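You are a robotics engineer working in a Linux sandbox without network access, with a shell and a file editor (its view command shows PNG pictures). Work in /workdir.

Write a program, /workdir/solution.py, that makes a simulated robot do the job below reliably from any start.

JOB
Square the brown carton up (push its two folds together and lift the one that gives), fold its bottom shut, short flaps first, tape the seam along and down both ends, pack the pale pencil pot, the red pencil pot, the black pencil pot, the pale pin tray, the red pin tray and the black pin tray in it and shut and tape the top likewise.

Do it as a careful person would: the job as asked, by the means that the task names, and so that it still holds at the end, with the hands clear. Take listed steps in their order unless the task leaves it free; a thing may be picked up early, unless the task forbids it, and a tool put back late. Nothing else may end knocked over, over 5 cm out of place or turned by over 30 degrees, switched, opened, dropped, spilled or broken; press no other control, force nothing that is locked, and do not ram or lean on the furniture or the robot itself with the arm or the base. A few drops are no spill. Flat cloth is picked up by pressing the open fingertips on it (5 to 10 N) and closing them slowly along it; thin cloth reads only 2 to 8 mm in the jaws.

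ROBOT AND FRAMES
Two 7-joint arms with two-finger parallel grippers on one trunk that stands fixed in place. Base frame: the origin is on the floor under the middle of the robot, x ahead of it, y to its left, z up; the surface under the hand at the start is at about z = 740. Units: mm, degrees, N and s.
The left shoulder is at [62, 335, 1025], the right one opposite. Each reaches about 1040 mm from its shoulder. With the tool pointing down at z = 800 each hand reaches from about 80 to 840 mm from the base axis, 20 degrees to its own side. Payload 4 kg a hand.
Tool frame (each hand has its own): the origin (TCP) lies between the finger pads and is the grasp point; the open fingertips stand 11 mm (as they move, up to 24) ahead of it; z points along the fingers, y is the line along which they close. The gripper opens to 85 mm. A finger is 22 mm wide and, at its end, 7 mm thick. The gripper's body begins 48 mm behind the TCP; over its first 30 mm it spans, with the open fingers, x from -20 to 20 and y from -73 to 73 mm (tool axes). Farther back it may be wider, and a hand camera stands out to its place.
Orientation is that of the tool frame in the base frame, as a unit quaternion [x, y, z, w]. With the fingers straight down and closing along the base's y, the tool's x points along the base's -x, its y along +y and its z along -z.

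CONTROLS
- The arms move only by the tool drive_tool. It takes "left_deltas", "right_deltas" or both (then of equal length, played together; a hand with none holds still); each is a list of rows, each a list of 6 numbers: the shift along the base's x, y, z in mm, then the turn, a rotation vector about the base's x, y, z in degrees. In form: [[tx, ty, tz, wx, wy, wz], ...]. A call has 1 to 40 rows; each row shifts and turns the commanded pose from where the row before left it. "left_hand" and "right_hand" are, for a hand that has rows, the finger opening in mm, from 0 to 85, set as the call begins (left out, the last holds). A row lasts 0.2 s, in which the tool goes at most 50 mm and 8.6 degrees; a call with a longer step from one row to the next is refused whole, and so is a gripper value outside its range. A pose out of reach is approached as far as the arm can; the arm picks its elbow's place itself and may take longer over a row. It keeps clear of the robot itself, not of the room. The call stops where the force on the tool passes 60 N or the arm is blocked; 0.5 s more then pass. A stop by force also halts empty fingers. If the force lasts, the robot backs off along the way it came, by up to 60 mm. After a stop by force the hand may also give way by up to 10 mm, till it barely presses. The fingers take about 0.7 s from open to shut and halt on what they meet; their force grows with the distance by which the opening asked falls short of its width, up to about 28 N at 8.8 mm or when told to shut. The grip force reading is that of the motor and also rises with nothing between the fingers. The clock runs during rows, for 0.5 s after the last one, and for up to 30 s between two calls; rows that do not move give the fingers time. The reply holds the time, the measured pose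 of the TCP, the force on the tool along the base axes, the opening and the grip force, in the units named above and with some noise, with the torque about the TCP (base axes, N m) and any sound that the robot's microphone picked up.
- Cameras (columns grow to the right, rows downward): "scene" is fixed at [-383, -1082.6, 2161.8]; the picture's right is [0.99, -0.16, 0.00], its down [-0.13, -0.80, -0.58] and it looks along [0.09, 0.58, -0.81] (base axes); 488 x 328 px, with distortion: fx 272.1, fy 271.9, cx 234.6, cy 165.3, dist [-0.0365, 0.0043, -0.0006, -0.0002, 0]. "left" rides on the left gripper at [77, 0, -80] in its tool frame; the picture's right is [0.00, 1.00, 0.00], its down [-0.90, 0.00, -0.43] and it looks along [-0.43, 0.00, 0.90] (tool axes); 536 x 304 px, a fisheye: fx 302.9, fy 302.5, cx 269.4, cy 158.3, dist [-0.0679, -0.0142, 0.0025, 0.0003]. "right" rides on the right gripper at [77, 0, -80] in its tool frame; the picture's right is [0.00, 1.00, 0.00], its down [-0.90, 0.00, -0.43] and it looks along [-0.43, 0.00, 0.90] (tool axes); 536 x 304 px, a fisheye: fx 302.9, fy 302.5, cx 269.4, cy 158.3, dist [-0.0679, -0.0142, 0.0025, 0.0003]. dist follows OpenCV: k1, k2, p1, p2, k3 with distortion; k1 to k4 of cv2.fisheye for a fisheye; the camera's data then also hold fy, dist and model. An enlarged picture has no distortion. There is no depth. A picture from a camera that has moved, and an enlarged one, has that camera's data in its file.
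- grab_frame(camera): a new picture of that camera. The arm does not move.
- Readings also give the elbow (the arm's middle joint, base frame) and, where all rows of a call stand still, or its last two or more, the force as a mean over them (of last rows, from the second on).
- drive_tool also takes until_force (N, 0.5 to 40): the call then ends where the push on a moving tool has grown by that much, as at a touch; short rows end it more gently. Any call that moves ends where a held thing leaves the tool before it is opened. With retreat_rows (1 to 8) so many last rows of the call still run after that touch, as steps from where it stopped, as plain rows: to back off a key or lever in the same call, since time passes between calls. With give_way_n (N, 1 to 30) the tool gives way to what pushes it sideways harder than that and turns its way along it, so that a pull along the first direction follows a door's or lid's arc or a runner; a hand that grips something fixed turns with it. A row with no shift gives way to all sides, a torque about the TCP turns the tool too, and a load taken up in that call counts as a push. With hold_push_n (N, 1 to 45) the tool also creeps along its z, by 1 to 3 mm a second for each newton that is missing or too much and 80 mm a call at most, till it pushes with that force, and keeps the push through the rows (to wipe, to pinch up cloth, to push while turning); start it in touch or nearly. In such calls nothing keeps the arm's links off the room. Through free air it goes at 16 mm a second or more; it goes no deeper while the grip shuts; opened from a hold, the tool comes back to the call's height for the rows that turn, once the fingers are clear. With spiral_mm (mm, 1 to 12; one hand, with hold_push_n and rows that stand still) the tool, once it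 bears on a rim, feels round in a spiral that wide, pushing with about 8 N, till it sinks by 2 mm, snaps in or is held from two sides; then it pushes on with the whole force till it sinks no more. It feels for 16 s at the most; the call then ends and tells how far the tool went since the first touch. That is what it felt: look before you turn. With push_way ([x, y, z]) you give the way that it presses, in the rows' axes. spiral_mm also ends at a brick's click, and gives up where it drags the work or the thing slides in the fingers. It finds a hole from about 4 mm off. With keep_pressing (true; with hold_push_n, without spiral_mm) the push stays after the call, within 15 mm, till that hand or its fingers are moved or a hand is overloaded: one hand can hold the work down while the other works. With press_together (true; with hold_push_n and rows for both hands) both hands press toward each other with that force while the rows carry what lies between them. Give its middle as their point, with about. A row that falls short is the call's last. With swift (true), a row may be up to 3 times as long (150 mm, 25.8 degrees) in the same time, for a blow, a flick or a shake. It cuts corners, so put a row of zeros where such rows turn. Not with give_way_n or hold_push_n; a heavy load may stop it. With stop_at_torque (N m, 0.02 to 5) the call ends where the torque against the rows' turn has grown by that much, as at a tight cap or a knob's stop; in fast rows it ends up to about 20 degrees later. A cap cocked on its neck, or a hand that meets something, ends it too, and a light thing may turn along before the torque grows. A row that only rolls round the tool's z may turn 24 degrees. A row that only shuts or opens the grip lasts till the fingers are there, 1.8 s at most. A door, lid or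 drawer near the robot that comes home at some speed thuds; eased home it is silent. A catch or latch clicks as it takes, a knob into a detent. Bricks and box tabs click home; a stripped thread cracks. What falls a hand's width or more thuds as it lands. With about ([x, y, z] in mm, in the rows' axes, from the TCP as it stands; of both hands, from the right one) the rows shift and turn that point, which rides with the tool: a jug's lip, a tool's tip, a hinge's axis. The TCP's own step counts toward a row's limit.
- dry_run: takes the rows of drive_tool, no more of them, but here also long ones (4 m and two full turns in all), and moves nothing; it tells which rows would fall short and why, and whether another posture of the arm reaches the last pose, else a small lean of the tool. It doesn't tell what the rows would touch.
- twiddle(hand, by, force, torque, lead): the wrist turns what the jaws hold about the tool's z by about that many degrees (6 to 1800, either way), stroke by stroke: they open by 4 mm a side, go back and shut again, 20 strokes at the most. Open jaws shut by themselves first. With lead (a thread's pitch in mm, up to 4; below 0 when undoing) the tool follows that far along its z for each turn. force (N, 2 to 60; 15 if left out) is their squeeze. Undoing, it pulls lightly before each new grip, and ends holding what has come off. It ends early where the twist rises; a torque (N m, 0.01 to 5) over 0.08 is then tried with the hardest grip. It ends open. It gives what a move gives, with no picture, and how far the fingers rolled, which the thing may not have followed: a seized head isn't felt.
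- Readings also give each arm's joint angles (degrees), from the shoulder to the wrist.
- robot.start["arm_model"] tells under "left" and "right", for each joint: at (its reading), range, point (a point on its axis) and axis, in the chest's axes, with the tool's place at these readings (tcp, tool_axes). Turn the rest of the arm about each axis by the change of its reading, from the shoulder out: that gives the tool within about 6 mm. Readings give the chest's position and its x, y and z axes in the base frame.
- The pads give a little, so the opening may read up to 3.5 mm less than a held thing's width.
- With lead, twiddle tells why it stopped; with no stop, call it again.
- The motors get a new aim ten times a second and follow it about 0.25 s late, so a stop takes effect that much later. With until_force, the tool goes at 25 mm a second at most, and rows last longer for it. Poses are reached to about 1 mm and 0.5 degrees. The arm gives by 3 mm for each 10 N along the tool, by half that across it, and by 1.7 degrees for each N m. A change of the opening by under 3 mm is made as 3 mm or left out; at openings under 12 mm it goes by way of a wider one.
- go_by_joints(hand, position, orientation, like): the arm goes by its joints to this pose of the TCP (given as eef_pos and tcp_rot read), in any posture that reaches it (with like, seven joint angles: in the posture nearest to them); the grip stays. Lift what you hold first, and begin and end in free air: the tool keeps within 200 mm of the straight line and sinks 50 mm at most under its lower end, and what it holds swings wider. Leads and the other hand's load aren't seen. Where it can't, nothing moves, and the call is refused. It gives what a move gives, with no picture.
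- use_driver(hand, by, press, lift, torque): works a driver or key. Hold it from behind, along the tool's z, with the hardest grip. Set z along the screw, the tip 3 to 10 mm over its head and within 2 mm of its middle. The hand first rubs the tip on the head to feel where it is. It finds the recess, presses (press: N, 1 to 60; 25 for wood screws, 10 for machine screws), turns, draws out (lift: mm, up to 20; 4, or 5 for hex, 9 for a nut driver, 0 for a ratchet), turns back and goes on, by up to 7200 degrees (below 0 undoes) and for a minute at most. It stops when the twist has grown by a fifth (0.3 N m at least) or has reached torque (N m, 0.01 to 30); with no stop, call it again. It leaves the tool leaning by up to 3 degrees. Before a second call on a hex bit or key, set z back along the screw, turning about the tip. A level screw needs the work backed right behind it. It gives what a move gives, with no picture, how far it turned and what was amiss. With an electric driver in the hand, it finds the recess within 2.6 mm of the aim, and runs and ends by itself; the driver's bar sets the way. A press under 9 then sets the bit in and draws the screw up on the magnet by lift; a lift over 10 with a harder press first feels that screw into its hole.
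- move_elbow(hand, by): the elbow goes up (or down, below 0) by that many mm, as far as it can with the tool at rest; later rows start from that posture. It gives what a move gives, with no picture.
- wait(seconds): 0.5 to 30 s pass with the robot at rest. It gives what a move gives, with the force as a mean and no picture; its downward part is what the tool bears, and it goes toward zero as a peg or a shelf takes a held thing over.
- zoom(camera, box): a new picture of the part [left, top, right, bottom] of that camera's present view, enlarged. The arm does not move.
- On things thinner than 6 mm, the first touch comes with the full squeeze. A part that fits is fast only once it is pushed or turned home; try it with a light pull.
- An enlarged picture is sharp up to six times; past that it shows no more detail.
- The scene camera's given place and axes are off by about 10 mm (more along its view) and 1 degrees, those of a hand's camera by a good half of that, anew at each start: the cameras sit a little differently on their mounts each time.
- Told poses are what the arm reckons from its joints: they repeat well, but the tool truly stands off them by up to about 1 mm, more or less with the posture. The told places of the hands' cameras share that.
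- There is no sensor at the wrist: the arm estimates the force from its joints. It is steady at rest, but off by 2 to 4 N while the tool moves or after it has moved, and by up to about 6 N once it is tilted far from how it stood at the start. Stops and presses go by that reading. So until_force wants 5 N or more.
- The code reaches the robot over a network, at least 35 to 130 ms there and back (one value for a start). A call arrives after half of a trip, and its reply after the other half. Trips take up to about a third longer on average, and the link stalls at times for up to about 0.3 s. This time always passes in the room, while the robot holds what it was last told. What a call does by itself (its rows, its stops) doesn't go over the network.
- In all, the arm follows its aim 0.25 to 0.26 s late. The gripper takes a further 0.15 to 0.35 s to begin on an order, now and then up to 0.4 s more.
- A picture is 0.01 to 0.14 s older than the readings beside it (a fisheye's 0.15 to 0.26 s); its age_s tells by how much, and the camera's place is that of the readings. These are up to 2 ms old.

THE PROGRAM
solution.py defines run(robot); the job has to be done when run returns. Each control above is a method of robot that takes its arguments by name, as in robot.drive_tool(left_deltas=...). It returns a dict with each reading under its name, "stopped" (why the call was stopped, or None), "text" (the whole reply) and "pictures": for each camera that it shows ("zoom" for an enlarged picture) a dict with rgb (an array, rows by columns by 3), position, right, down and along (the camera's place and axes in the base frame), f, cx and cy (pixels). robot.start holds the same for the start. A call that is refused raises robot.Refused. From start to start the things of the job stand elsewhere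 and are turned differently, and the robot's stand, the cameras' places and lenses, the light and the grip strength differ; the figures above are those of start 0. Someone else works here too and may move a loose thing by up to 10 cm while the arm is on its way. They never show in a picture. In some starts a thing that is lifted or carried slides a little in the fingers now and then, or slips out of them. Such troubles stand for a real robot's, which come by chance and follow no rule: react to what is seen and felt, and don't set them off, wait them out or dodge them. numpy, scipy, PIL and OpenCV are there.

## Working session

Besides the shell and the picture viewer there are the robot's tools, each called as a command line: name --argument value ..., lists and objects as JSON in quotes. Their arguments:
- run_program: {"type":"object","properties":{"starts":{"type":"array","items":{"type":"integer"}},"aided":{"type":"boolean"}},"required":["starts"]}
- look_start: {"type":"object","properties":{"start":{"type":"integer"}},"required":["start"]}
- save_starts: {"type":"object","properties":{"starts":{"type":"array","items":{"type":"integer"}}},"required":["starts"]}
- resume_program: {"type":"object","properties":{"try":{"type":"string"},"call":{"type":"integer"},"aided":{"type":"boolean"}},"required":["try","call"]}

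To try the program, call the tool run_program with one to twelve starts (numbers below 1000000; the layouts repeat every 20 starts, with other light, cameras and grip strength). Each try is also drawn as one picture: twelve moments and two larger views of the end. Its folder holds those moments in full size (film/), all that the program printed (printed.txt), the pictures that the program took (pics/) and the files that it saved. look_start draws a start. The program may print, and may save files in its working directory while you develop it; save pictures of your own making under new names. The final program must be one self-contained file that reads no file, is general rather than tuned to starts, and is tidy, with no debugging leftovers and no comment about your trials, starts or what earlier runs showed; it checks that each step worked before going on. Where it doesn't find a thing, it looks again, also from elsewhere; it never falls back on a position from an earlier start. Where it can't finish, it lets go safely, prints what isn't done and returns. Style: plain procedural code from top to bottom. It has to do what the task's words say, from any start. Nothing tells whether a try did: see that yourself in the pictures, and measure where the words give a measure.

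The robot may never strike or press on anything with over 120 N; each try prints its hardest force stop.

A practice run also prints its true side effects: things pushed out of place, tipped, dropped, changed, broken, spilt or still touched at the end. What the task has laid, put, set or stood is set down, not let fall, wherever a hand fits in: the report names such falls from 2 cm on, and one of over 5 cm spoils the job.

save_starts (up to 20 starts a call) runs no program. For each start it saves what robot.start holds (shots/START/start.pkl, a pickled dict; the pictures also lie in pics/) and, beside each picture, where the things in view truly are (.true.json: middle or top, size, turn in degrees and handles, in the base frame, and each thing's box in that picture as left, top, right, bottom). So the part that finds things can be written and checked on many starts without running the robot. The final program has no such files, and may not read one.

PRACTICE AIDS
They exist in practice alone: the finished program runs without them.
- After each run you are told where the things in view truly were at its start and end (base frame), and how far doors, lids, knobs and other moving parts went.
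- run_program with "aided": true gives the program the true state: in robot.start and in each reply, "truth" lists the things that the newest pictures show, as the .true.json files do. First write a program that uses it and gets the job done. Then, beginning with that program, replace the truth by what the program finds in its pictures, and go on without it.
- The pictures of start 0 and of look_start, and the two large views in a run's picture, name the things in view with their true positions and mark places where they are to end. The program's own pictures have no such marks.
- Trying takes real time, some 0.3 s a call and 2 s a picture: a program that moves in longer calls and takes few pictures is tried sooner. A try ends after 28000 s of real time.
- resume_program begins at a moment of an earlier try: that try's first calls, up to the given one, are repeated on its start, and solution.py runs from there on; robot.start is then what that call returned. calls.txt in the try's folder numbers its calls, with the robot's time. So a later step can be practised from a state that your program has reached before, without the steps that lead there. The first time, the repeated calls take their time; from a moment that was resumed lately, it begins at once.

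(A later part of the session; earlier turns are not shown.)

```bash
cd /workdir; cat s/c_see.py
```

```text
# ---------------------------------------------------------------- shapes of the things
# A shape is a list of convex solids, each given by its corner points. A thing's place is
# x, y and yaw. For the squared carton its skew and the angles of its eight flaps follow,
# for a thing that has fallen over the way it lies.

def carton_frame(name, place):
    """The squared carton's middle and its axes: u, across the seam, and along the tube."""
    u, v = heading(place[2])
    if name == 'lying carton':
        return np.array([*place[:2], TABLE + 3 + 80 * cos(place[3])]), np.column_stack([u, UP, -v])
    height = HALF_HEIGHT + (FLAP - 1 if name == 'inverted carton' else 2)
    return np.array([*place[:2], TABLE + height]), np.column_stack([u, v, UP])


def carton_shape(name, place):
    middle, axes = carton_frame(name, place)
    u, across, tube = axes.T
    across, end = across * cos(place[3]) + u * sin(place[3]), u * cos(place[3]) - across * sin(place[3])
    solids = [middle + block((-HALF_LENGTH, HALF_LENGTH), (-HALF_WIDTH, HALF_WIDTH),
                             (-HALF_HEIGHT, HALF_HEIGHT)) @ np.array([u, across, tube])]
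    walls = [(s * HALF_LENGTH * u, s * end, 77 * across, -4) for s in (-1, 1)]
    walls += [(s * HALF_WIDTH * across, s * axes[:, 1], 108 * u, 0) for s in (-1, 1)]
    for angle, (way, (wall, out, half, drop)) in zip(place[4:], product((tube, -tube), walls)):
        flap = FLAP * (way * cos(angle) - out * sin(angle))
        solids.append(middle + wall + way * (HALF_HEIGHT + drop)
                      + block((-1, 1), (0, 1), (-3, 0)) @ np.array([half, flap, out * cos(angle) + way * sin(angle)]))
    return solids


def shape(name, place):
    if name in ITEMS:
        length, width, height = ITEMS[name]
        solids = [block((-length / 2, length / 2), (-width / 2, width / 2), (0, height))]
    elif name == 'flat carton':
        solids = [block((-190, 190), (-46, 46), (0, 9)), block((-187, 187), (-129, 129), (0, 9))]
    elif name == 'tape gun':
        solids = [drum(*HUB[:2], 54, (5, 53)), block((-153, -23), (-28, -6), (15, 43)),
                  drum(*ROLLER[:2], 12, (4, 54))]
    elif name == 'leaflet':
        solids = [np.vstack([block((-210, 210), (-97, 97), (0,)), block((-210, 210), (0,), (265,))])]
    else:
        return carton_shape(name, place)
    if len(place) > 3:
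        solids = [(solid - np.vstack(solids)[:, 2].mean() * UP) @ spin(place[3:]).T for solid in solids]
        solids = [solid - np.vstack(solids)[:, 2].min() * UP for solid in solids]
    return [solid @ turn(UP, place[2]).T + [*place[:2], TABLE] for solid in solids]


def others(*names):
    return {name: place for name, place in now.places.items() if name not in names}


def carton():
    """The name that the carton goes by, as it now lies or stands."""
    return next(name for name in now.places if 'carton' in name)


# ---------------------------------------------------------------- pictures

def ramp(value, low, high):
    return np.clip((value - low) / (high - low), 0, 1)


def read_picture(hand, picture, hands):
    """A picture with its colours taken relative to the table's, and the hands masked out."""
    rgb = picture['rgb'].astype(np.float32) + 2
    red, green, blue = rgb.transpose(2, 0, 1)
    table = (green > 1.2 * red) & (blue > 1.08 * red) & (green > 40)
    if table.mean() > 0.1 or hand not in now.table_colour:
        now.table_colour[hand] = np.median(rgb[table], axis=0)
    rgb /= now.table_colour[hand]
    red, green, blue = cv2.GaussianBlur(rgb, (0, 0), 0.6).transpose(2, 0, 1)
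    shot = SimpleNamespace(hand=hand, hands=hands, picture=picture, rgb=rgb, warm=np.log(2 * red / (green + blue)),
                           yellow=np.log(green / blue), light=np.log((red + green + blue) / 3), solids=None)
    hidden = np.zeros(rgb.shape[:2], np.uint8)
    eye, axes = camera(shot)
    for name, ((position, rotation), gap) in hands.items():
        for solid in hand_blocks(gap) + (now.load if now.held and name == now.holder else []):
            corners = solid @ rotation.T + position
            ahead = (corners - eye) @ axes[:, 2] > 15
            if ahead.sum() >= 4:
                cv2.fillConvexPoly(hidden, cv2.convexHull(project(shot, corners[ahead]).astype(np.int32)), 1)
    shot.clear = 1 - cv2.dilate(hidden, np.ones((15, 15))).astype(np.float32)
    return shot


def camera(shot, mount=None):
    """The camera's place and axes, put right by the error of its mount."""
    mount = now.mount[shot.hand] if mount is None else mount
    axes = np.column_stack([shot.picture[k] for k in ('right', 'down', 'along')])
    return shot.picture['position'] + axes @ mount[:3], axes @ spin(mount[3:])


def project(shot, points, mount=None):
    eye, axes = camera(shot, mount)
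    lens, local = shot.picture, (points - eye) @ axes
    radius = np.hypot(local[..., 0], local[..., 1]) + 1e-9
    angle = np.minimum(np.arctan2(radius, local[..., 2]), 1.4)
    bent = angle * np.polyval([*lens['dist'][::-1], 1], angle ** 2)
    return local[..., :2] * (bent / radius)[..., None] * [lens['f'], lens['fy']] + [lens['cx'], lens['cy']]


def sample(image, pixels):
    return cv2.remap(np.asarray(image, np.float32), pixels.astype(np.float32), None, cv2.INTER_LINEAR)


def colour_of(name, shot):
    """How much each pixel looks like the thing, from 0 to 1."""
    warm, light = shot.warm, shot.light
    if name == 'table':
        return ramp(warm, 0.32, 0.2) * ramp(shot.yellow, -0.2, -0.12)
    if name == 'leaflet':
        return ramp(warm, 0.22, 0.3) * ramp(warm, 0.55, 0.45) * ramp(light, 0.1, 0.35)
    if name == 'tape gun':
        return ramp(warm, 0.85, 1.0)
    if 'carton' in name:
        return ramp(warm, 0.5, 0.62) * ramp(warm, 1.15, 0.95)
    if 'red' in name:
        return ramp(warm, 0.85, 1.1) * ramp(shot.yellow, 0.65, 0.5)
    if 'pale' in name:
        return ramp(warm, 0.35, 0.48) * ramp(warm, 0.8, 0.68) * ramp(light, 0.05, 0.4)
    return ramp(warm, 0.28, 0.42) * ramp(warm, 1.0, 0.8) * ramp(light, -0.1, -0.4)


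# ---------------------------------------------------------------- finding things

def level_map(shots, name, height, middle, span, cell):
    """A level cut through the scene: the colour's mean and its greatest value over the shots."""
    steps = np.arange(-span, span + cell / 2, cell)
    grid = np.stack(np.broadcast_arrays(middle[0] + steps[None], middle[1] + steps[:, None], height), -1)
    pixels = [project(shot, grid) for shot in shots]
    seen = np.array([sample(shot.clear, p) for shot, p in zip(shots, pixels)])
    values = seen * [sample(colour_of(name, shot), p) for shot, p in zip(shots, pixels)]
    return values.sum(0) / np.maximum(seen.sum(0), 1), values.max(0), grid


def search(name, shots, guess, span, swing):
    """Rough places of a thing, best first: its colour along its rim, with the table round it."""
    cell, rim = (2.5, 3) if name in ITEMS else (4, 3)
    solids = shape(name, np.r_[0, 0, 0, guess[3:]])
    solids = solids[:1] if name in SQUARED else solids
    height = TABLE if name == 'leaflet' else np.mean([solid[:, 2].max() for solid in solids])
    radius = int(np.linalg.norm(np.vstack(solids)[:, :2], axis=1).max() / cell) + 7
    colour, _, grid = level_map(shots, name, height, guess, span + radius * cell, cell)
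    _, table, _ = level_map(shots, 'table', height, guess, span + radius * cell, cell)
    if name == now.lost:
        for solid in [solid for thing in others(name).items() for solid in shape(*thing)]:
            cv2.fillConvexPoly(colour, cv2.convexHull(((solid - grid[0, 0])[:, :2] / cell).astype(np.int32)), 0)
    found = []
    for yaw in guess[2] + np.arange(-swing, swing + 1, 10 if name in ITEMS else 3):
        mask = np.zeros((2 * radius + 1,) * 2, np.uint8)
        for solid in solids:
            corners = (solid @ turn(UP, yaw).T)[:, :2] / cell + radius
            cv2.fillConvexPoly(mask, cv2.convexHull(np.round(corners * 16).astype(np.int32)), 1, shift=4)
        inner = mask - cv2.erode(mask, None, iterations=rim)
        outer = cv2.dilate(mask, None, iterations=4) - cv2.dilate(mask, None, iterations=1)
        inside, outside = [cv2.matchTemplate(image.astype(np.float32), (band / band.sum()).astype(np.float32),
                                             cv2.TM_CCORR) for image, band in ((colour, inner), (table, outer))]
        score = inside * (0.2 + outside)
        row, column = np.unravel_index(score.argmax(), score.shape)
        found.append((score.max(), np.r_[grid[row + radius, column + radius, :2], yaw, guess[3:]]))
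    found.sort(key=lambda entry: -entry[0])
    places = []
    for score, place in found:
        if score >= 0.65 * found[0][0] and all(np.abs(place - other).max() > 20 for other in places):
            places.append(place)
    return places[:3]


def outline(solids, shot):
    """Points on the silhouette, as weights of the solids' corners, and its outward normals."""
    corners = np.vstack(solids)
    eye, axes = camera(shot)
    ahead = unit(corners.mean(0) - eye)
    local = (corners - eye) @ tool_axes(ahead, axes[:, 0])
    flat = local[:, :2] / np.maximum(local[:, 2:], 20) * shot.picture['f']
    starts = np.cumsum([0] + [len(solid) for solid in solids])
    rings = [a + cv2.convexHull(flat[a:b].astype(np.float32), returnPoints=False)[:, 0]
             for a, b in zip(starts, starts[1:])]
    first, second = np.concatenate(rings), np.concatenate([np.roll(ring, -1) for ring in rings])
    counts = np.maximum(1, np.linalg.norm(flat[second] - flat[first], axis=1) / 5).astype(int)
    share = np.concatenate([(np.arange(n) + 0.5) / n for n in counts])[:, None]
    first, second = np.repeat(first, counts), np.repeat(second, counts)
    weights = np.eye(len(corners))[first] * (1 - share) + np.eye(len(corners))[second] * share
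    along = flat[second] - flat[first]
    beyond = weights @ flat + 2 * along[:, ::-1] * [1, -1] / (np.linalg.norm(along, axis=1)[:, None] + 1e-9)
    free = np.ones(len(weights), bool)
    for ring in rings:
        edges, offsets = flat[np.roll(ring, -1)] - flat[ring], beyond[:, None] - flat[ring]
        free &= (edges[:, 0] * offsets[..., 1] - edges[:, 1] * offsets[..., 0] < 0).any(1)
    points = weights[free] @ corners
    along = project(shot, points + 0.01 * (corners[second] - corners[first])[free]) - project(shot, points)
    return weights[free], along[:, ::-1] * [1, -1] / (np.linalg.norm(along, axis=1)[:, None] + 1e-9)


def find_edges(shot, inside, pixels, normals, reach):
    """Where, along each normal, the thing gives way to its background (nan: nowhere near)."""
    steps = np.arange(-reach - 3, reach + 3.1, 0.5)
    lines = pixels[:, None] + steps[:, None] * normals[:, None]
    thing, clear = sample(inside, lines) > 0, sample(shot.clear, lines) > 0.99
    crossing = thing[:, 2:-7] & thing[:, 4:-5] & ~thing[:, 5:-4] & ~thing[:, 9:] & clear[:, :-9] & clear[:, 9:]
    rough = steps[4:-5][np.where(crossing, np.abs(steps[4:-5]), np.inf).argmin(1)] + 0.25
    rgb = sample(shot.rgb, lines)
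    change = np.gradient(rgb.mean(2), axis=1) ** 2 + 4 * np.gradient(rgb[..., 0] - rgb[..., 1:].mean(2), axis=1) ** 2
    weight = change ** 1.5 * (np.abs(steps - rough[:, None]) < 2.6) + 1e-12
    middle = len(steps) // 2
    telling = clear[:, middle] & (crossing.any(1) | ~thing[:, middle - 5])
    return np.where(crossing.any(1), weight @ steps / weight.sum(1), np.nan), telling


def fit(model, guess, spread, shots, reaches=(10, 6, 3), inside=lambda shot: shot.warm - 0.28, mounts=None):
    """Fit a model's silhouette to the shots. Returns its values and how well the shots bear it out."""
    values = np.array(guess, float)
    for reach in reaches:
        matches, near, told, drawn = [], 0, 0, 0
        for shot in shots:
            solids = shot.solids or model(values)
            weights, normals = outline(solids, shot)
            pixels = project(shot, weights @ np.vstack(solids))
            closeness = max(1, 500 / np.linalg.norm(np.vstack(solids).mean(0) - camera(shot)[0]))
            offsets, telling = find_edges(shot, inside(shot), pixels, normals, round(reach * closeness))
            good = np.isfinite(offsets)
            matches.append((shot, weights[good], normals[good], (pixels + offsets[:, None] * normals)[good]))
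            near += (np.abs(offsets[good]) < 1.5 * closeness).sum()
            told += telling.sum()
            drawn += (sample(shot.clear, pixels[None]) > 0.99).sum()

        def misses(trial):
            corners = np.vstack(model(trial))
            errors = np.concatenate([((project(shot, w @ (np.vstack(shot.solids) if shot.solids else corners),
                                               mounts and trial[mounts[shot.hand]]) - edge) * n).sum(1)
                                     for shot, w, n, edge in matches])
            soft = reach / 4
            return np.r_[np.sign(errors) * soft * np.sqrt(np.log1p((errors / soft) ** 2)) / 2, (trial - guess) / spread]

        values = least_squares(misses, values, x_scale=spread, diff_step=None, max_nfev=8).x
        for hand, columns in (mounts or {}).items():
            now.mount[hand] = values[columns]
    return values, near / max(told, 0.3 * drawn, 27)


def spread_of(name, place):
    """How far a thing's place may be from where it is expected."""
    if name in SQUARED:
        return np.array([20, 20, 15, 0.5 if name == 'upright carton' else 8] + [15] * 4 + [3] * 4)
    return np.array([20, 20, 15, 0.3, 0.3, 0.3])[:len(place)]


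def locate(name, shots, guess, span=130, swing=45, trusted=True):
    """A thing's place from the shots, and how sure that is: first where it was, then round about."""
    def refine(place):
        place, sure = fit(lambda p: shape(name, p), place, spread_of(name, place), shots, (12, 8, 4, 3))
        place[2] = (place[2] + 180) % 360 - 180
        return place, sure
    results = [refine(guess)] if trusted else []
    if not results or results[0][1] < 0.75:
        results += [refine(place) for place in search(name, shots, np.array(guess, float), span, swing)]
    best, sure = max(results, key=lambda result: result[1])
    if name == 'tape gun' and len(guess) > 3 and 0.3 < sure < 0.72:     # on its edge, the search mistakes its two ends
        results += [refine(np.r_[best[:2] + length * heading(best[2])[0][:2], best[2] + half_turn, best[3:]])
                    for length in (-40, 0, 40) for half_turn in (0, 180)]
    return max(results, key=lambda result: result[1])


def in_room_of(thing, name, place):
    """The place, shifted and turned so that its shape takes up the same room as the thing."""
    def middle(name, place):
        corners = np.vstack(shape(name, np.r_[0, 0, 0, place[3:]]))
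        return turn(UP, thing[1][2]) @ (corners.min(0) + corners.max(0)) / 2
    return np.r_[thing[1][:2] + (middle(*thing) - middle(name, place))[:2], thing[1][2], place[3:]]


def flap_angles(name, shots):
    """The upper flaps' angles: those at which their free edges stand out best. Edges in line with the hinge
    count for less, and a short flap that does not stand out is taken to be folded in."""
    top, u, v = top_of(name)
    angles, rim = np.arange(-36, 67), np.array([(-1, 25), (-1, FLAP), (0, FLAP), (1, FLAP), (1, 25)])
    edges, found = between(rim[:-1], rim[1:], 16), []
    for out, hinge, half, least in [(-u, -111 * u - 4 * UP, 77 * v, 0.72), (u, 111 * u - 4 * UP, 77 * v, 0.72),
                                    (-v, -81 * v, 108 * u, 0), (v, 81 * v, 108 * u, 0)]:
        ways, contrasts = np.outer(cos(angles), UP) - np.outer(sin(angles), out), []
        for shot in shots:
            pixels = project(shot, top + hinge + edges[..., :1] * half + edges[..., 1:] * ways[:, None, None])
            along = pixels[:, -1:] - pixels[:, :1]
            across = along[..., ::-1] * [1, -1] / np.linalg.norm(along, axis=-1, keepdims=True)
            first, second = [sample(np.dstack([5 * shot.light, 10 * shot.warm]), side.reshape(len(angles), -1, 2))
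                             for side in (pixels - across, pixels + across)]
            change = np.clip(second - first, -1, 1).reshape(pixels.shape).mean(1)
            facing = np.abs(np.cross(ways, unit(half)) @ unit(camera(shot)[0] - top - hinge))
            contrasts.append(np.minimum(np.linalg.norm(change, axis=-1), 1).mean(1) * np.clip(12 * facing, 0.65, 1))
        contrast = np.convolve(np.mean(contrasts, axis=0), [0.25, 0.5, 0.25], 'same')
        found.append(angles[contrast.argmax()] if contrast.max() > least else 88)
    return np.array(found)


def tape_shows(shot, line, across):
    """At which points of the line a strip of tape stands out, by its colour or its sheen."""
    pixels = project(shot, line[:, None] + np.outer([-10, 10, -48, 48], across))
    warmer, lighter = [sample(image, pixels) @ [0.5, 0.5, -0.5, -0.5] for image in (shot.warm, shot.light)]
    return warmer + np.maximum(lighter, 0) > 0.13


def taped_ends(name, place, shots):
    """How much of the tape's legs each shot shows on the carton's end, next to the flaps that are shut."""
    middle, axes = carton_frame(name, place)
    legs = np.outer(np.linspace(6, 38, 10), axes[:, 2] * (1 if place[4] > 45 else -1))
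    return np.array([tape_shows(shot, middle + SIDE[shot.hand] * 112 * axes[:, 0] + legs, axes[:, 1]).mean()
                     for shot in shots])


def of_fingertips(shot):
    """The shot as one of the hand's own fingertips, whose place is known."""
    (position, rotation), gap = shot.hands[shot.hand]
    tips = [block((-11, 11), (s * gap / 2, s * (gap / 2 + 7)), tip_reach(gap) - np.array([14, 0])) for s in (-1, 1)]
    return SimpleNamespace(**vars(shot) | {'clear': np.ones_like(shot.clear),
                                           'solids': [tip @ rotation.T + position for tip in tips]})


def calibrate(shots):
    """Fit the things and both cameras' mounts together, so that all the shots agree."""
    shots = shots + [of_fingertips(shot) for shot in shots]
    names = [name for name in now.places if name != 'leaflet']
    mounts = {hand: 3 * len(names) + 6 * i + np.arange(6) for i, hand in enumerate(HANDS)}

    def scene(values):
        return [solid for i, name in enumerate(names) for solid in shape(name, values[3 * i:3 * i + 3])]
    guess = np.r_[np.concatenate([now.places[name] for name in names]), now.mount['left'], now.mount['right']]
    spread = np.r_[np.tile([20, 20, 15], len(names)), np.tile([6, 6, 12, 1, 1, 1], 2)]
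    values, agreement = fit(scene, guess, spread, shots, (12, 8, 5, 3), mounts=mounts)
    now.places.update({name: values[3 * i:3 * i + 3] for i, name in enumerate(names)})
    return agreement


def table_edges(shots):
    """The lines that bound the table's top."""
    _, seen, grid = level_map(shots, 'table', TABLE, (550, -200), 800, 8)
    _, patches, sizes, _ = cv2.connectedComponentsWithStats(
        cv2.morphologyEx((seen > 0.7).astype(np.uint8), cv2.MORPH_OPEN, np.ones((3, 3))))
    areas = sizes[1:, cv2.CC_STAT_AREA]
    return ConvexHull(grid[np.isin(patches, 1 + np.flatnonzero(areas > 0.15 * areas.max()))][:, :2]).equations
```

```bash
cd /workdir; cat s/e_job.py
```

```text
# ---------------------------------------------------------------- looking

def shoot(hand):
    picture = now.robot.grab_frame(camera=hand)['pictures'][hand]
    return read_picture(hand, picture, {h: (pose_of(h), gap_of(h)) for h in HANDS})


def shoot_from(views):
    """A shot from each of the hands' poses."""
    travel(views, 85, give=120)
    shots = []
    for poses in zip(*views.values()):
        move({hand: [pose] for hand, pose in zip(views, poses)}, rest=1, give=np.inf)
        shots += [shoot(hand) for hand in views]
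    return shots


def shoot_whole_table():
    views = {}
    for hand, middle in (('left', 120), ('right', -380)):
        out = -SIDE[hand]
        views[hand] = [view_pose((x, middle + out * y, z), (to_x, middle + out * to_y, TABLE), -heading(-out * roll)[0])
                       for x, y, z, to_x, to_y, roll in ((420, -60, 1170, 480, 40, 70), (470, 0, 1340, 490, 0, 0),
                                                         (440, 60, 1170, 480, -80, -80), (460, 0, 1170, 420, -70, 0))]
    return shoot_from(views)


def survey():
    """Find the table and all the things on it, and calibrate the cameras on them."""
    shots = shoot_whole_table()
    regions = {'flat carton': ((470, -260, -90), 280, 45), 'tape gun': ((480, -550, 0), 280, 75),
               'leaflet': ((740, -240, -90), 280, 36)}
    regions.update({name: ((480, 140, 0), 400, 45 if size is POT else 90) for name, size in ITEMS.items()})
    now.places = {name: search(name, shots, np.array(region[0], float), *region[1:])[0] for name, region in regions.items()}
    calibrate(shots)
    found = {name: locate(name, shots, *region, trusted=False) for name, region in regions.items()}
    now.places = {name: place for name, (place, sure) in found.items()}
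    calibrate(shots)
    now.table_edges = table_edges(shots)
    for name, (place, sure) in found.items():
        if sure < (0.4 if name == 'leaflet' else SURE):
            look_at(name)
    now.gun_home = now.gun_parking = now.places['tape gun']


def views_of(name, place, offsets):
    """Views of a thing; offsets are outward, away from the robot, and up. Each hand looks at the carton from
    its own side, while the nearer hand alone looks at a small thing, more from above."""
    u, v = heading(place[2] if name in SQUARED else -90)
    hands = [HANDS[int(place[1] < -50)]] if name in LIES else HANDS
    middle = np.array([*place[:2], TABLE + 60])
    return {hand: [view_pose(middle + SIDE[hand] * (out - 190 * (name in LIES)) * u + away * v + up * UP, middle - 25 * v, -v)
                   for out, away, up in offsets] for hand in hands}


def glance(name, hands, tolerance=12):
    """Whether the hands, as they stand, see the thing still in its place. Its place is brought up to date."""
    expected, shots = now.places[name], [shoot(hand) for hand in hands]
    place, sure = locate(name, shots, expected, 130, 90 if name in ITEMS else 45)
    report(name, place, sure, shots)
    if sure >= SURE:
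        now.places[name] = place
    return sure >= GLIMPSED and apart(place, expected) < tolerance


def check_still(name, hands):
    """A last look before the fingers touch the standing carton. Returns its top and its axes."""
    expected = now.places[name]
    if not glance(name, hands):
        raise Failed(f'the {name} is no longer where it was')
    moved = apart(now.places[name], expected) > 4
    now.places[name] = np.r_[(now.places[name] if moved else expected)[:3], expected[3:]]
    return top_of(name)


def look_for(guesses, offset=(210, -30, 400)):
    """Find a thing afresh by the best of the guesses at its name and place. If need be look from further places,
    at the whole table, and once more at the likeliest spot."""
    def rank(name, place, sure):
        """The taped carton looks much the same whichever way up it is, but for where the tape is."""
        return sure + (0.3 * taped_ends(name, place, now.shots).mean() if tumbled and place[4:].max() > 60 else 0)
    tumbled, around, likeliest = len(set(SQUARED) & set(dict(guesses))) > 1, [(130, -110, 520), (280, 40, 460)], (0, None)
    first = [(110, -70, 400), (270, 0, 380)] if guesses[0][0] == now.lost else [offset]
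    for offsets, span, needed in ((first, 130, 0.72), (around, 280, 0.72), (None, 600, 0.72), (around, 90, SURE)):
        if needed == SURE:
            guesses = [(name, np.r_[likeliest[1][:3], guess[3:]]) for name, guess in guesses]
        views, found = offsets and views_of(*guesses[0], offsets), []
        for hand in set(HANDS) - set(views or HANDS):
            stand_by(hand)
        now.shots = shoot_from(views) if views else shoot_whole_table()
        for name, guess in guesses:
            found.append((name, *locate(name, now.shots, guess, span, 180 if name in LIES else 45)))
            report(*found[-1], now.shots)
            if name in LIES and found[-1][2] > 0.92:
                break
        if tumbled:
            best = max(found, key=lambda entry: entry[2])[:2]
            found += [(name, *locate(name, now.shots, in_room_of(best, name, guess), 20, 6)) for name, guess in guesses]
        name, place, sure = max(found, key=lambda entry: rank(*entry))
        report(name, place, sure, [])
        if sure >= (0.4 if name == 'leaflet' else 0.82 if name == now.lost and name in ITEMS else needed):
            now.places = others(*dict(guesses)) | {name: place}
            return name
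        likeliest = max((sure + (0 if views else 0.15), place), likeliest, key=lambda entry: entry[0])
    raise NotFound(f'the {name} is not to be found')


def look_at(name):
    place = now.places[name]
    lies = [np.r_[place[:3], lie] for lie in [()] + LIES.get(name, [])]
    look_for([(name, guess) for guess in [place] + lies[len(place) == 3:] * (name in LIES)])


def come_near(name, plan, gap, **how):
    """Bring the hands to the start of the paths that plan gives, till the thing is seen to be still in place."""
    for _ in range(4):
        expected, paths = now.places[name], plan()
        travel(paths, gap, **how)
        if glance(name, list(paths)):
            return
        if now.places[name] is expected:
            look_at(name)
            if len(now.places[name]) != len(expected):
                raise Failed(f'the {name} has fallen over')
            if apart(now.places[name], expected) < 12:
                return travel(plan(), gap, **how)
    raise Failed(f'the {name} does not stay in one place')


# ---------------------------------------------------------------- the tape gun

def take(name, hand, width, grip=None):
    """Shut the fingers, which should stop at that width."""
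    opening = gap_of(hand)
    set_fingers(hand, 0)
    if not width[0] < gap_of(hand) < width[1]:
        set_fingers(hand, round(min(opening, 85)))
        raise Failed(f'the fingers missed the {name}')
    position, rotation = pose_of(hand)
    now.held, now.holder, now.grip, now.taken_at = name, hand, grip, (position, rotation)
    now.load = [(solid - position) @ rotation for solid in shape(name, now.places[name])]


def grip_gun(slant, onward=[]):
    grip = gun_grip(slant)

    def path():
        pose = on_lying_gun(now.places['tape gun'], grip)
        return [shifted(pose, 30 * UP - 80 * pose[1][:, 2]), shifted(pose, 40 * UP), pose]
    come_near('tape gun', lambda: {'right': path() + onward}, 45, like=GUN_POSTURE if slant else None)
    move({'right': path()[1:2]}, step=15, rest=1)
    if not glance('tape gun', ['right']):
        raise Failed('the tape gun is no longer under the hand')
    descend({'right': path()[1:]})
    take('tape gun', 'right', (16, 27), grip)


def release_gun(place):
    now.held, now.places['tape gun'] = None, place
    set_fingers('right', 45)
    move({'right': [shifted(now.aim['right'], 70 * UP)]}, step=20)


def find_gun():
    expected = now.places['tape gun']
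    if not glance('tape gun', ['right'], 50):
        look_at('tape gun')
        if len(now.places['tape gun']) != len(expected):
            raise Failed('the tape gun has fallen over')


def slide_gun(goal):
    """Slide the gun along the table, if it is not there yet."""
    for _ in range(3):
        if apart(now.places['tape gun'], goal) < 12:
            return
        grip_gun(0, [on_lying_gun(place, gun_grip(0)) for place in between(now.places['tape gun'], goal)])
        move({'right': [on_lying_gun(place, now.grip) for place in between(now.places['tape gun'], goal)]},
             step=12, swing=4, rest=1)
        release_gun(goal)
        find_gun()
    raise Failed('the tape gun does not go where it should')


def bring_gun(goal):
    """Get the gun to goal: slide it where the way is free, else carry it."""
    if sliding('tape gun', goal):
        slide_gun(handy_place())
        grip_gun(15 if stretch('right', [shifted(on_lying_gun(goal, gun_grip(50)), 80 * UP)]) else 50)
        put_gun_down(goal)
    slide_gun(goal)


def lay_gun_flat():
    """Take the gun that stands on its edge to where there is room, and lay it on its plate."""
    goal = handy_place()
    come_near('tape gun', lambda: {'right': laying_path(now.places['tape gun'])[:2] + laying_path(goal)[1:]}, 85)
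    descend({'right': laying_path(now.places['tape gun'])[1:2]})
    take('tape gun', 'right', (40, 68))
    move({'right': [laying_path(place)[1] for place in between(now.places['tape gun'], goal)] + laying_path(goal)[2:-1]},
         step=12, swing=4, rest=1, give=15)
    now.held, now.places['tape gun'] = None, goal[:3]
    set_fingers('right', 85)
    move({'right': laying_path(goal)[-1:]}, step=8, give=15)


def pull_gun_clear():
    shift, swerve = pulling_choice()
    come_near('tape gun', lambda: {'right': pulling_path(now.places['tape gun'], shift, swerve)}, 45)
    path = pulling_path(now.places['tape gun'], shift, swerve)
    descend({'right': path[1:2]}, 10)
    move({'right': path[2:]}, step=6, give=20)
    now.places['tape gun'] = np.r_[now.places['tape gun'][:2] + shift[:2], now.places['tape gun'][2:]]


def turn_gun_over():
    slide_gun(handy_place())
    roll = min((-180, 180), key=lambda roll: least_strain('right', overturning_path(now.places['tape gun'], roll)))
    come_near('tape gun', lambda: {'right': overturning_path(now.places['tape gun'], roll)}, 45)
    path = overturning_path(now.places['tape gun'], roll)
    descend({'right': path[1:2]})
    take('tape gun', 'right', (16, 27))
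    move({'right': path[2:-12]}, step=15, swing=7, give=15)
    move({'right': path[-12:]}, step=10, rest=1, give=15)
    release_gun(now.places['tape gun'][:3])


def recover_gun():
    """Get the gun to lie on its plate where it can be taken, if it has fallen otherwise."""
    for _ in range(6):
        place = now.places['tape gun']
        if len(place) == 3 and not gun_hindrance(place):
            return
        stand_by('left')
        if gun_hindrance(place):
            pull_gun_clear()
        elif place[3] < 135:
            lay_gun_flat()
        else:
            turn_gun_over()
        look_at('tape gun')
    raise Failed('the tape gun does not come to lie on its plate within reach')


def park_gun():
    now.gun_parking = parking_place()
    slide_gun(now.gun_parking)


def check_grip():
    """See how the gun sits in the fingers, by the red hub of its roll."""
    (position, rotation), shot = pose_of('right'), shoot('right')

    def grip_at(change):
        return now.grip[0] + change[:3], spin(change[3:]) @ now.grip[1]

    def hub(change):
        grip = grip_at(change)
        return [position + (drum(*HUB[:2], 37.5, HUB[2:]) - grip[0]) @ grip[1] @ rotation.T]
    tape = shot.rgb[..., 1] - shot.rgb[..., 2]
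    shot.clear[:] = 1
    shot.rgb, level = np.dstack([tape] * 3), 0.4 * np.percentile(np.append(tape[shot.warm > 0.9], 0.5), 80)
    change, sure = fit(hub, np.zeros(6), np.array([10, 1, 8, 1.5, 10, 1.5]), [shot], (16, 9, 4, 2), lambda _: level - tape)
    report('grip', change, sure, [shot], hub(change))
    if sure < 0.5 or gap_of('right') < 16:
        raise Failed('the tape gun has turned in the fingers')
    now.grip = grip_at(change)


def carry_gun(path):
    way = way_with_gun(path)
    report('height', joints_of('right'), way[6][0][2], [])
    move({'right': way + path[:1]}, step=20, swing=7, rest=1, give=15)
    now.aim['right'] = pose_of('right')


def put_gun_down(place):
    carry_gun([shifted(on_lying_gun(place, now.grip), rise * UP) for rise in (80, 0)])
    with suppress(Failed):
        check_grip()
    pose = on_lying_gun(place, now.grip)
    move({'right': [shifted(pose, -8 * UP)]}, step=5, rest=1, touch=7, give=15)
    release_gun(place)
    find_gun()


# ---------------------------------------------------------------- squaring and turning the carton

def drag_flat_carton(goal):
    """Slide the flat carton with two fingertips pressed on it."""
    def path(away):
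        start = now.places['flat carton']
        return ([dragging_pose(start, away, height) for height in (200, 25)]
                + [dragging_pose(place, away, 3) for place in between(start, goal)] + [dragging_pose(goal, away, 25)])
    planes = obstacles(others('flat carton'))
    away = cheapest(range(-85, 86, 17), lambda away: (away + 85) / 100 + stretch('right', path(away)),
                    lambda away: crowding(hand_skin(path(away), 85), planes, 15),
                    lambda away: least_strain('right', path(away)))[0]
    come_near('flat carton', lambda: {'right': path(away)}, 85)
    move({'right': path(away)[1:2]})
    move({'right': path(away)[2:]}, step=5, swing=2)
    now.places['flat carton'] = goal
    look_at('flat carton')


def square_up():
    """Push the folds together till the walls rise, bend them well past square, and let them come back."""
    def poses(angles, apart=0, rise=0):
        return {hand: [shifted(squaring_pose(hand, now.places['flat carton'], angle, apart), rise * UP) for angle in angles]
                for hand in HANDS}

    def approach():
        for _ in range(2):
            goal = squaring_place()
            if np.array_equal(goal, now.places['flat carton']):
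                break
            drag_flat_carton(goal)
        return {hand: poses([2], 16, 150)[hand] + way for hand, way in poses([2, 80, 135]).items()}
    if 'flat carton' not in now.places:
        return
    come_near('flat carton', approach, 50)
    move(poses([2], 16, 30), rest=1)
    if not glance('flat carton', HANDS):
        raise Failed('the flat carton is no longer between the hands')
    descend(poses([2], 16))
    now.outcomes = [('lying carton', squared_place(now.places['flat carton']))]
    move(poses([2]), step=3, give=15)
    move(poses(np.arange(4, 136, 2.5)), rest=4, give=15)
    move(poses(np.arange(132, 84, -2.5)), rest=1, give=15)
    move(poses([85], 40), step=8)
    if look_for(now.outcomes + [('flat carton', now.places['flat carton'])]) == 'flat carton':
        raise Failed('the carton has fallen flat again')


def attitudes(place):
    """The four ways up that the carton may be once its bottom is taped."""
< truncated lines 339-420 >
...* v
        point, _ = flap_face(top + (-68 if hand == 'left' else 45) * u, out, False, angle,
                             FLAP - np.interp(angle, [10, 35, 70], [7, 2.5, 0]))
        point = point + (1.5 * abs(sin(angle)) - press) * UP + np.interp(angle, [0, 60, 90], [2, 3, 18]) * out
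        return touching(point, UP, leaning(35, v)) if hand == 'left' else touching(point, UP, leaning(0, v), 85)

    def fold_long(hand, start):
        over = shifted(long(hand, start), 28 * UP)
        move({hand: [raised(hand, now.aim[hand], over[0][2]), over]}, step=25)
        move({hand: [long(hand, start)]}, step=5, give=12)
        stopped = move({hand: [long(hand, angle) for angle in np.linspace(start, 90, 18)] + [long(hand, 90, 8)]},
                       step=8, rest=3, give=15, touch=35)
        report('fold', None, 0, [])
        if not stopped and force_on(hand)[2] < 3 or pose_of(hand)[0][2] > long(hand, 90)[0][2] + 6:
            raise Failed('a long flap has not come down')
    begin = min(left, right, 0)
    travel({hand: [shifted(short(hand, begin, 22), 70 * UP), short(hand, 95, lean=0), long(hand, 0), long(hand, 90)]
            for hand in HANDS}, 85)
    top, u, v = check_still(name, HANDS)
    set_fingers('left', 0)
    now.outcomes = [(name, with_flaps(name, *angles)) for angles in ((48, 48, near, far), (88, 88, 50, 50))]
    if max(near, far) < 30:
        descend({hand: [short(hand, begin, 22)] for hand in HANDS})
        move({hand: [short(hand, angle) for angle in np.linspace(begin - 5, 95, 16)] + [short(hand, 95, lean=0)]
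              for hand in HANDS}, step=8, swing=4, give=12)
    fold_long('left', near)
    fold_long('right', far)
    move({hand: [shifted(now.aim[hand], 90 * UP)] for hand in HANDS}, step=12)
    if look_at_flaps(name, 88, 88, 50, 50).min() < 25:
        raise Failed('the flaps have sprung open')
    now.places[name][4:6] = 88


def spread_long_flaps():
    """Bend both long flaps outward, so that a hand gets down between them."""
    name = 'upright carton'
    top, u, v = top_of(name)

    def inside(hand, angle):
        point, normal = flap_face(top, SIDE[hand] * v, False, angle, 66)
        return touching(point - 1.5 * normal, -normal, tool_axes(-UP * cos(30) - SIDE[hand] * u * sin(30), -v))
    travel({hand: [shifted(inside(hand, 22), 70 * UP), inside(hand, -42)] for hand in HANDS}, 0)
    top, u, v = check_still(name, HANDS)
    move({hand: [inside(hand, 22)] for hand in HANDS}, step=15)
    move({hand: [inside(hand, angle) for angle in np.linspace(15, -42, 12)] for hand in HANDS}, step=8, rest=2, give=12)
    move({hand: [inside(hand, -25), inside(hand, 0), shifted(inside(hand, 0), 60 * UP)] for hand in HANDS}, step=12)
    if look_at_flaps(name, 0, 0, -16, -16)[2:].max() > -5:
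        raise Failed('a long flap has not stayed out')


# ---------------------------------------------------------------- taping

def tape_is_on(name):
    """Whether the tape shows all along the seam and well down both ends."""
    look_for([(name, with_flaps(name, 90, 90, 90, 90))], (300, -30, 350))
    top, u, v = top_of(name)
    seam = np.any([tape_shows(shot, top + 2 * UP + between(-102 * u, 102 * u, 30), v) for shot in now.shots], axis=0)
    ends = taped_ends(name, now.places[name], now.shots)
    report('tape', np.array([seam.mean(), *ends]), 0, [])
    return seam.mean() > 0.9 and ends.min() > 0.75


def lay_tape(name):
    """One strip: up the right end, along the seam and down the left end, where it is torn off."""
    top, u, v = top_of(name)

    def on_wall(*where):
        return roller_on_wall(top, u, now.grip, *where)

    def on_top(*where):
        return roller_on_top(top, u, now.grip, *where)

    def roll(*poses, step=5):
        move({'right': poses}, step=step, swing=4, rest=2, give=20)
        report('roll', None, now.last['text'].count('rip,'), [])
        if gap_of('right') > 28:
            raise Failed('the tape gun has twisted in the fingers')

    def raise_elbow():
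        """At its highest the elbow keeps the forearm off the mast."""
        for _ in range(2):
            command('move_elbow', hand='right', by=200)

    def press(pose_at, normal):
        """Set the roller down with the force that lays tape. Returns the stand-off at which it has it."""
        free, stand_off = force_on('right'), 0
        for count in range(6):
            roll(pose_at(stand_off), step=3)
            missing = 8 - (force_on('right') - free) @ normal
            if abs(missing) < 1.5 + 0.3 * count:
                return stand_off
            stand_off -= np.clip(missing, -5, 5) * (1 if missing > 6 else 0.6)
        raise Failed('the roller does not find the carton')

    if apart(now.places['tape gun'], now.gun_parking) > 30:
        slide_gun(handy_place())
    grip_gun(50)
    carry_gun(taping_path(name, now.places[name])[:2])
    command('move_elbow', hand='right', by=80)
    check_grip()
    straddle, steady = steadying_poses(name, now.places[name])
    travel({'left': [shifted(straddle, 90 * UP), straddle, shifted(straddle, 40 * UP), shifted(steady, 40 * UP), steady]}, 80)
    top, u, v = check_still(name, ['left'])
    now.outcomes = [(name, with_flaps(name, 90, 90, 90, 90))]
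    move({'left': [shifted(straddle, -17 * UP)]}, step=7, give=25)

    move({'right': [on_wall(1, -LEG, 0, 20)]}, step=25)
    roll(on_wall(1, -LEG, 0, 7))
    stand_off = press(lambda s: on_wall(1, -LEG, 8, s), u)
    roll(on_wall(1, -6, 8, stand_off))
    roll(on_top(110, 120, 0, 6), on_top(104, 118, 0, 6), step=3)
    stand_off = press(lambda s: on_top(104, 118, 8, s), UP)
    roll(on_top(0, 118, 8, stand_off))

    move({'left': [shifted(straddle, 40 * UP)]}, {'left': 85}, step=10)
    move({'left': [shifted(steady, 40 * UP), shifted(steady, 8 * UP)]}, {'left': 0}, step=20, give=25)
    move({'left': [shifted(steady, -17 * UP)]}, step=4, give=25)
    roll(*[on_top(0, pitch, 2, stand_off) for pitch in np.linspace(118, 40, 12)], step=45)
    raise_elbow()
    check_grip()
    for along in (0, -50):
        roll(on_top(along, 40, 8, stand_off), on_top(along - 51, 39, 8, stand_off))
        raise_elbow()
    roll(on_wall(-1, 8, 0, 2), on_wall(-1, 0, 0, 2), step=3)
    stand_off = press(lambda s: on_wall(-1, -8, 8, s - 6), -u)
    roll(on_wall(-1, -LEG, 8, stand_off - 6))
    roll(on_wall(-1, -LEG, 0, 10), on_wall(-1, -LEG, 0, 95), step=8)

    move({'left': [shifted(steady, 40 * UP)]}, step=10, give=25)
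    move({'left': [shifted(steady, 200 * UP + [0, 150, 0])]}, give=np.inf)
    move({'right': [on_wall(-1, 50, 0, 70)]}, step=25)
    carry_gun([on_top(170, 100, 0, 35)])
    put_gun_down(now.gun_parking)


def tape_seam(name):
    if not (now.outcomes and tape_is_on(name)):
        lay_tape(name)
        if not tape_is_on(name):
            raise Failed('the tape does not cover the seam and both ends')
    if apart(now.places['tape gun'], now.gun_parking) > 30:
        bring_gun(now.gun_parking)


# ---------------------------------------------------------------- packing

def lower(hand, put, leeway):
    """Lower a pot or tray to its pose, or within the leeway of it, feeling round for a way where it catches.
    Returns whether it stands."""
    for count, nudge in enumerate([(0, 0), (0, 0), (-6, 0), (6, 0), (0, -6), (0, 6), *product((-9, 9), (-6, 6))]):
        goal = shifted(put, put[1] @ [*nudge, 0])
        move({hand: [shifted(goal, UP * (now.aim[hand][0][2] - goal[0][2]))]}, step=5, give=10)
        move({hand: [shifted(goal, -4 * UP)]}, step=5, rest=1, touch=6, give=10)
        report('put', None, pose_of(hand)[0][2] - put[0][2], [])
        if pose_of(hand)[0][2] < put[0][2] + (leeway if count else 8):
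            return True
        move({hand: [shifted(now.aim[hand], 8 * UP)]}, step=5, give=10)
    return False


def shift_item(name):
    """Take a pot or tray by one of its walls and set it down in the carton, or on its way there."""
    choice = []

    def path():
        return item_path(name, *choice[1:])

    def approach():
        choice[:] = packing_choice(name)[0]
        stand_by(other(choice[0]))
        return {choice[0]: path()}
    come_near(name, approach, 24, height=1020)
    hand, _, goal = choice
    move({hand: [shifted(path()[1], 52 * UP)]}, step=20, rest=1)
    if not glance(name, [hand], 8):
        raise Failed(f'the {name} is no longer under the hand')
    if move({hand: path()[1:2]}, step=5, rest=1, touch=8):
        if name in now.fallen:
            now.places[name] = np.r_[now.places[name], UPSIDE_DOWN]
            return
        raise Failed('something is in the way of the fingers')
    take(name, hand, (2, 9))
    move({hand: path()[2:-1]}, step=30, rest=1)
    expected = now.places[carton()]
    if goal is None and glance(carton(), [hand], 16):
        now.places[carton()] = expected
    above, put = path()[-2:]
    move({hand: [above]})
    if not lower(hand, put, 56 if now.untidy and ITEMS[name] is TRAY else 26):
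        now.blocked += [name] * now.untidy
        raise Failed(f'the {name} does not go down into its place')
    now.held, now.places = None, others(name) | ({} if goal is None else {name: goal})
    set_fingers(hand, 15)
    move({hand: [shifted(now.aim[hand], 25 * UP)]}, step=8)
    move({hand: [above]}, step=25)


def tip_item(name):
    """Take a pot or tray out into the open. If it has fallen over, give it a quarter turn toward standing."""
    hand, goal, leans, flip, quarter = tipping_choice(name)[0]
    width = width_of(name, quarter)
    gap = round(min(85, width + 18))
    stand_by(other(hand))
    come_near(name, lambda: {hand: tipping_path(name, goal, leans, flip, quarter)}, gap, height=1020)
    path = tipping_path(name, goal, leans, flip, quarter)
    descend({hand: path[1:3]})
    take(name, hand, (width - 7, width + 4))
    move({hand: path[3:-1]}, step=25, swing=6)
    move({hand: [shifted(path[-1], -4 * UP)]}, step=5, rest=1, touch=6, give=10)
    now.held, place = None, tipped(goal, leans)
    set_fingers(hand, gap)
    move({hand: path[-2:-1]}, step=15)
    if leans[0] != leans[1]:
        opening = turn(UP, place[2]) @ spin(place[3:]) @ UP
        place = place[:3] if opening[2] > 0.5 else np.r_[place[:2], np.degrees(np.arctan2(*opening[1::-1])), ON_SIDE]
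    now.places[name] = place
    look_at(name)


def pack(name):
    for _ in range(9):
        if name not in now.places:
            return
        if len(now.places[name]) > 3 or hemmed_in(name):
            tip_item(name)
        else:
            shift_item(name)
    raise Failed(f'the {name} does not get into the carton')


# ---------------------------------------------------------------- the job

def let_go():
    """Let go of what is held, which then has to be looked for."""
    now.lost, now.held, now.lost_at = now.held, None, pose_of(now.holder)[0]
    set_fingers(now.holder, round(gap_of(now.holder) + 20))


def put_back():
    """Lower what is held, by feel, where it was taken from."""
    hand, name = now.holder, now.held
    position, rotation = now.taken_at if name in ITEMS else (now.taken_at[0], now.aim[hand][1])
    move({hand: [raised(hand, (position, rotation), 1090)]}, step=25, give=np.inf)
    if name in ITEMS:
        move({hand: [(position + 50 * UP, rotation)]}, step=25, give=np.inf)
    move({hand: [(position - 12 * UP, rotation)]}, step=5, touch=7, give=20)
    let_go()


def withdraw():
    """After a mishap: give way to whatever presses, set down what is held, and take the hands up and aside."""
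    if now.held == 'tape gun' and now.aim['right'][0][2] < GUN_HEIGHT + 10:
        let_go()
    for hand in HANDS:
        push = force_on(hand) * [1, 1, 0]
        if np.linalg.norm(push) > 7:
            move({hand: [shifted(now.aim[hand], 20 * unit(push))]}, step=8, give=np.inf)
    for hand in HANDS:
        move({hand: [shifted(now.aim[hand], 40 * UP)]}, step=10, give=np.inf)
        move({hand: [raised(hand, now.aim[hand], 1090)]}, step=25, rest=1, give=np.inf)
        now.aim[hand] = pose_of(hand)
    if now.held:
        stand_by(other(now.holder))
    if now.held == 'tape gun' and now.grip:
        with suppress(Failed):
            put_gun_down(now.gun_parking)
    if now.held:
        put_back()
    for hand in sorted(HANDS, key=lambda hand: SIDE[hand] * now.aim[hand][0][1] > 0):
        stand_by(hand)


def look_for_lost():
    """Find what has been lost. A pot or tray that was lost over the carton and is nowhere else lies in it."""
    name, place = now.lost, now.places[now.lost]
    now.fallen.add(name)
    back = (place[:2] - now.lost_at[:2]) / 2
    now.places[name] = np.r_[now.lost_at[:2] + back / max(1, np.linalg.norm(back) / 70), place[2]]
    try:
        look_at(name)
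    except NotFound:
        if name not in ITEMS or np.linalg.norm(now.lost_at[:2] - now.places[carton()][:2]) > 220:
            raise
        print(f'The {name} is not on the table; it is taken to have fallen into the carton')
        now.places, now.untidy = others(name), True
    now.lost = None


def look_again():
    """Find the carton as it was, or as the step that went wrong may have left it, and what has been lost."""
    look_for([(carton(), now.places[carton()])] + now.outcomes)
    if now.lost:
        look_for_lost()
    recover_gun()


def attempt(what, step):
    """Do a step, over again where it goes wrong. Returns whether it is done."""
    now.outcomes = []
    for count in range(9):
        try:
            if count:
                withdraw()
                look_again()
            step()
            return True
        except (Failed, now.robot.Refused) as trouble:
            print(f'Trouble while trying to {what}: {trouble}')
    return False


def begin(robot):
    now.robot, now.last, now.held, now.lost = robot, robot.start, None, None
    now.aim = {hand: pose_of(hand) for hand in HANDS}
    now.mount = {hand: np.zeros(6) for hand in HANDS}
    now.table_colour, now.fallen, now.blocked, now.untidy = {}, set(), [], False
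    read_arms(robot.start)


STEPS = [('find the things', survey),
         ('make room for the carton', park_gun),
         ('square the carton up', square_up),
         ('stand it bottom up', stand_bottom_up),
         ('fold its bottom shut', lambda: fold_flaps('inverted carton')),
         ('tape its bottom', lambda: tape_seam('inverted carton')),
         ('stand it upright', stand_upright),
         ('open its top', spread_long_flaps),
         *[(f'pack the {name}', lambda name=name: pack(name)) for name in ITEMS],
         ('fold its top shut', lambda: fold_flaps('upright carton')),
         ('tape its top', lambda: tape_seam('upright carton')),
         ('put the tape gun back', lambda: bring_gun(home_place()))]


def run(robot):
    begin(robot)
    for done, (what, step) in enumerate(STEPS):
        if not attempt(what, step):
            print('Not done:', '; '.join(what for what, _ in STEPS[done:]))
            break
    with suppress(Failed, robot.Refused):
        withdraw()
```

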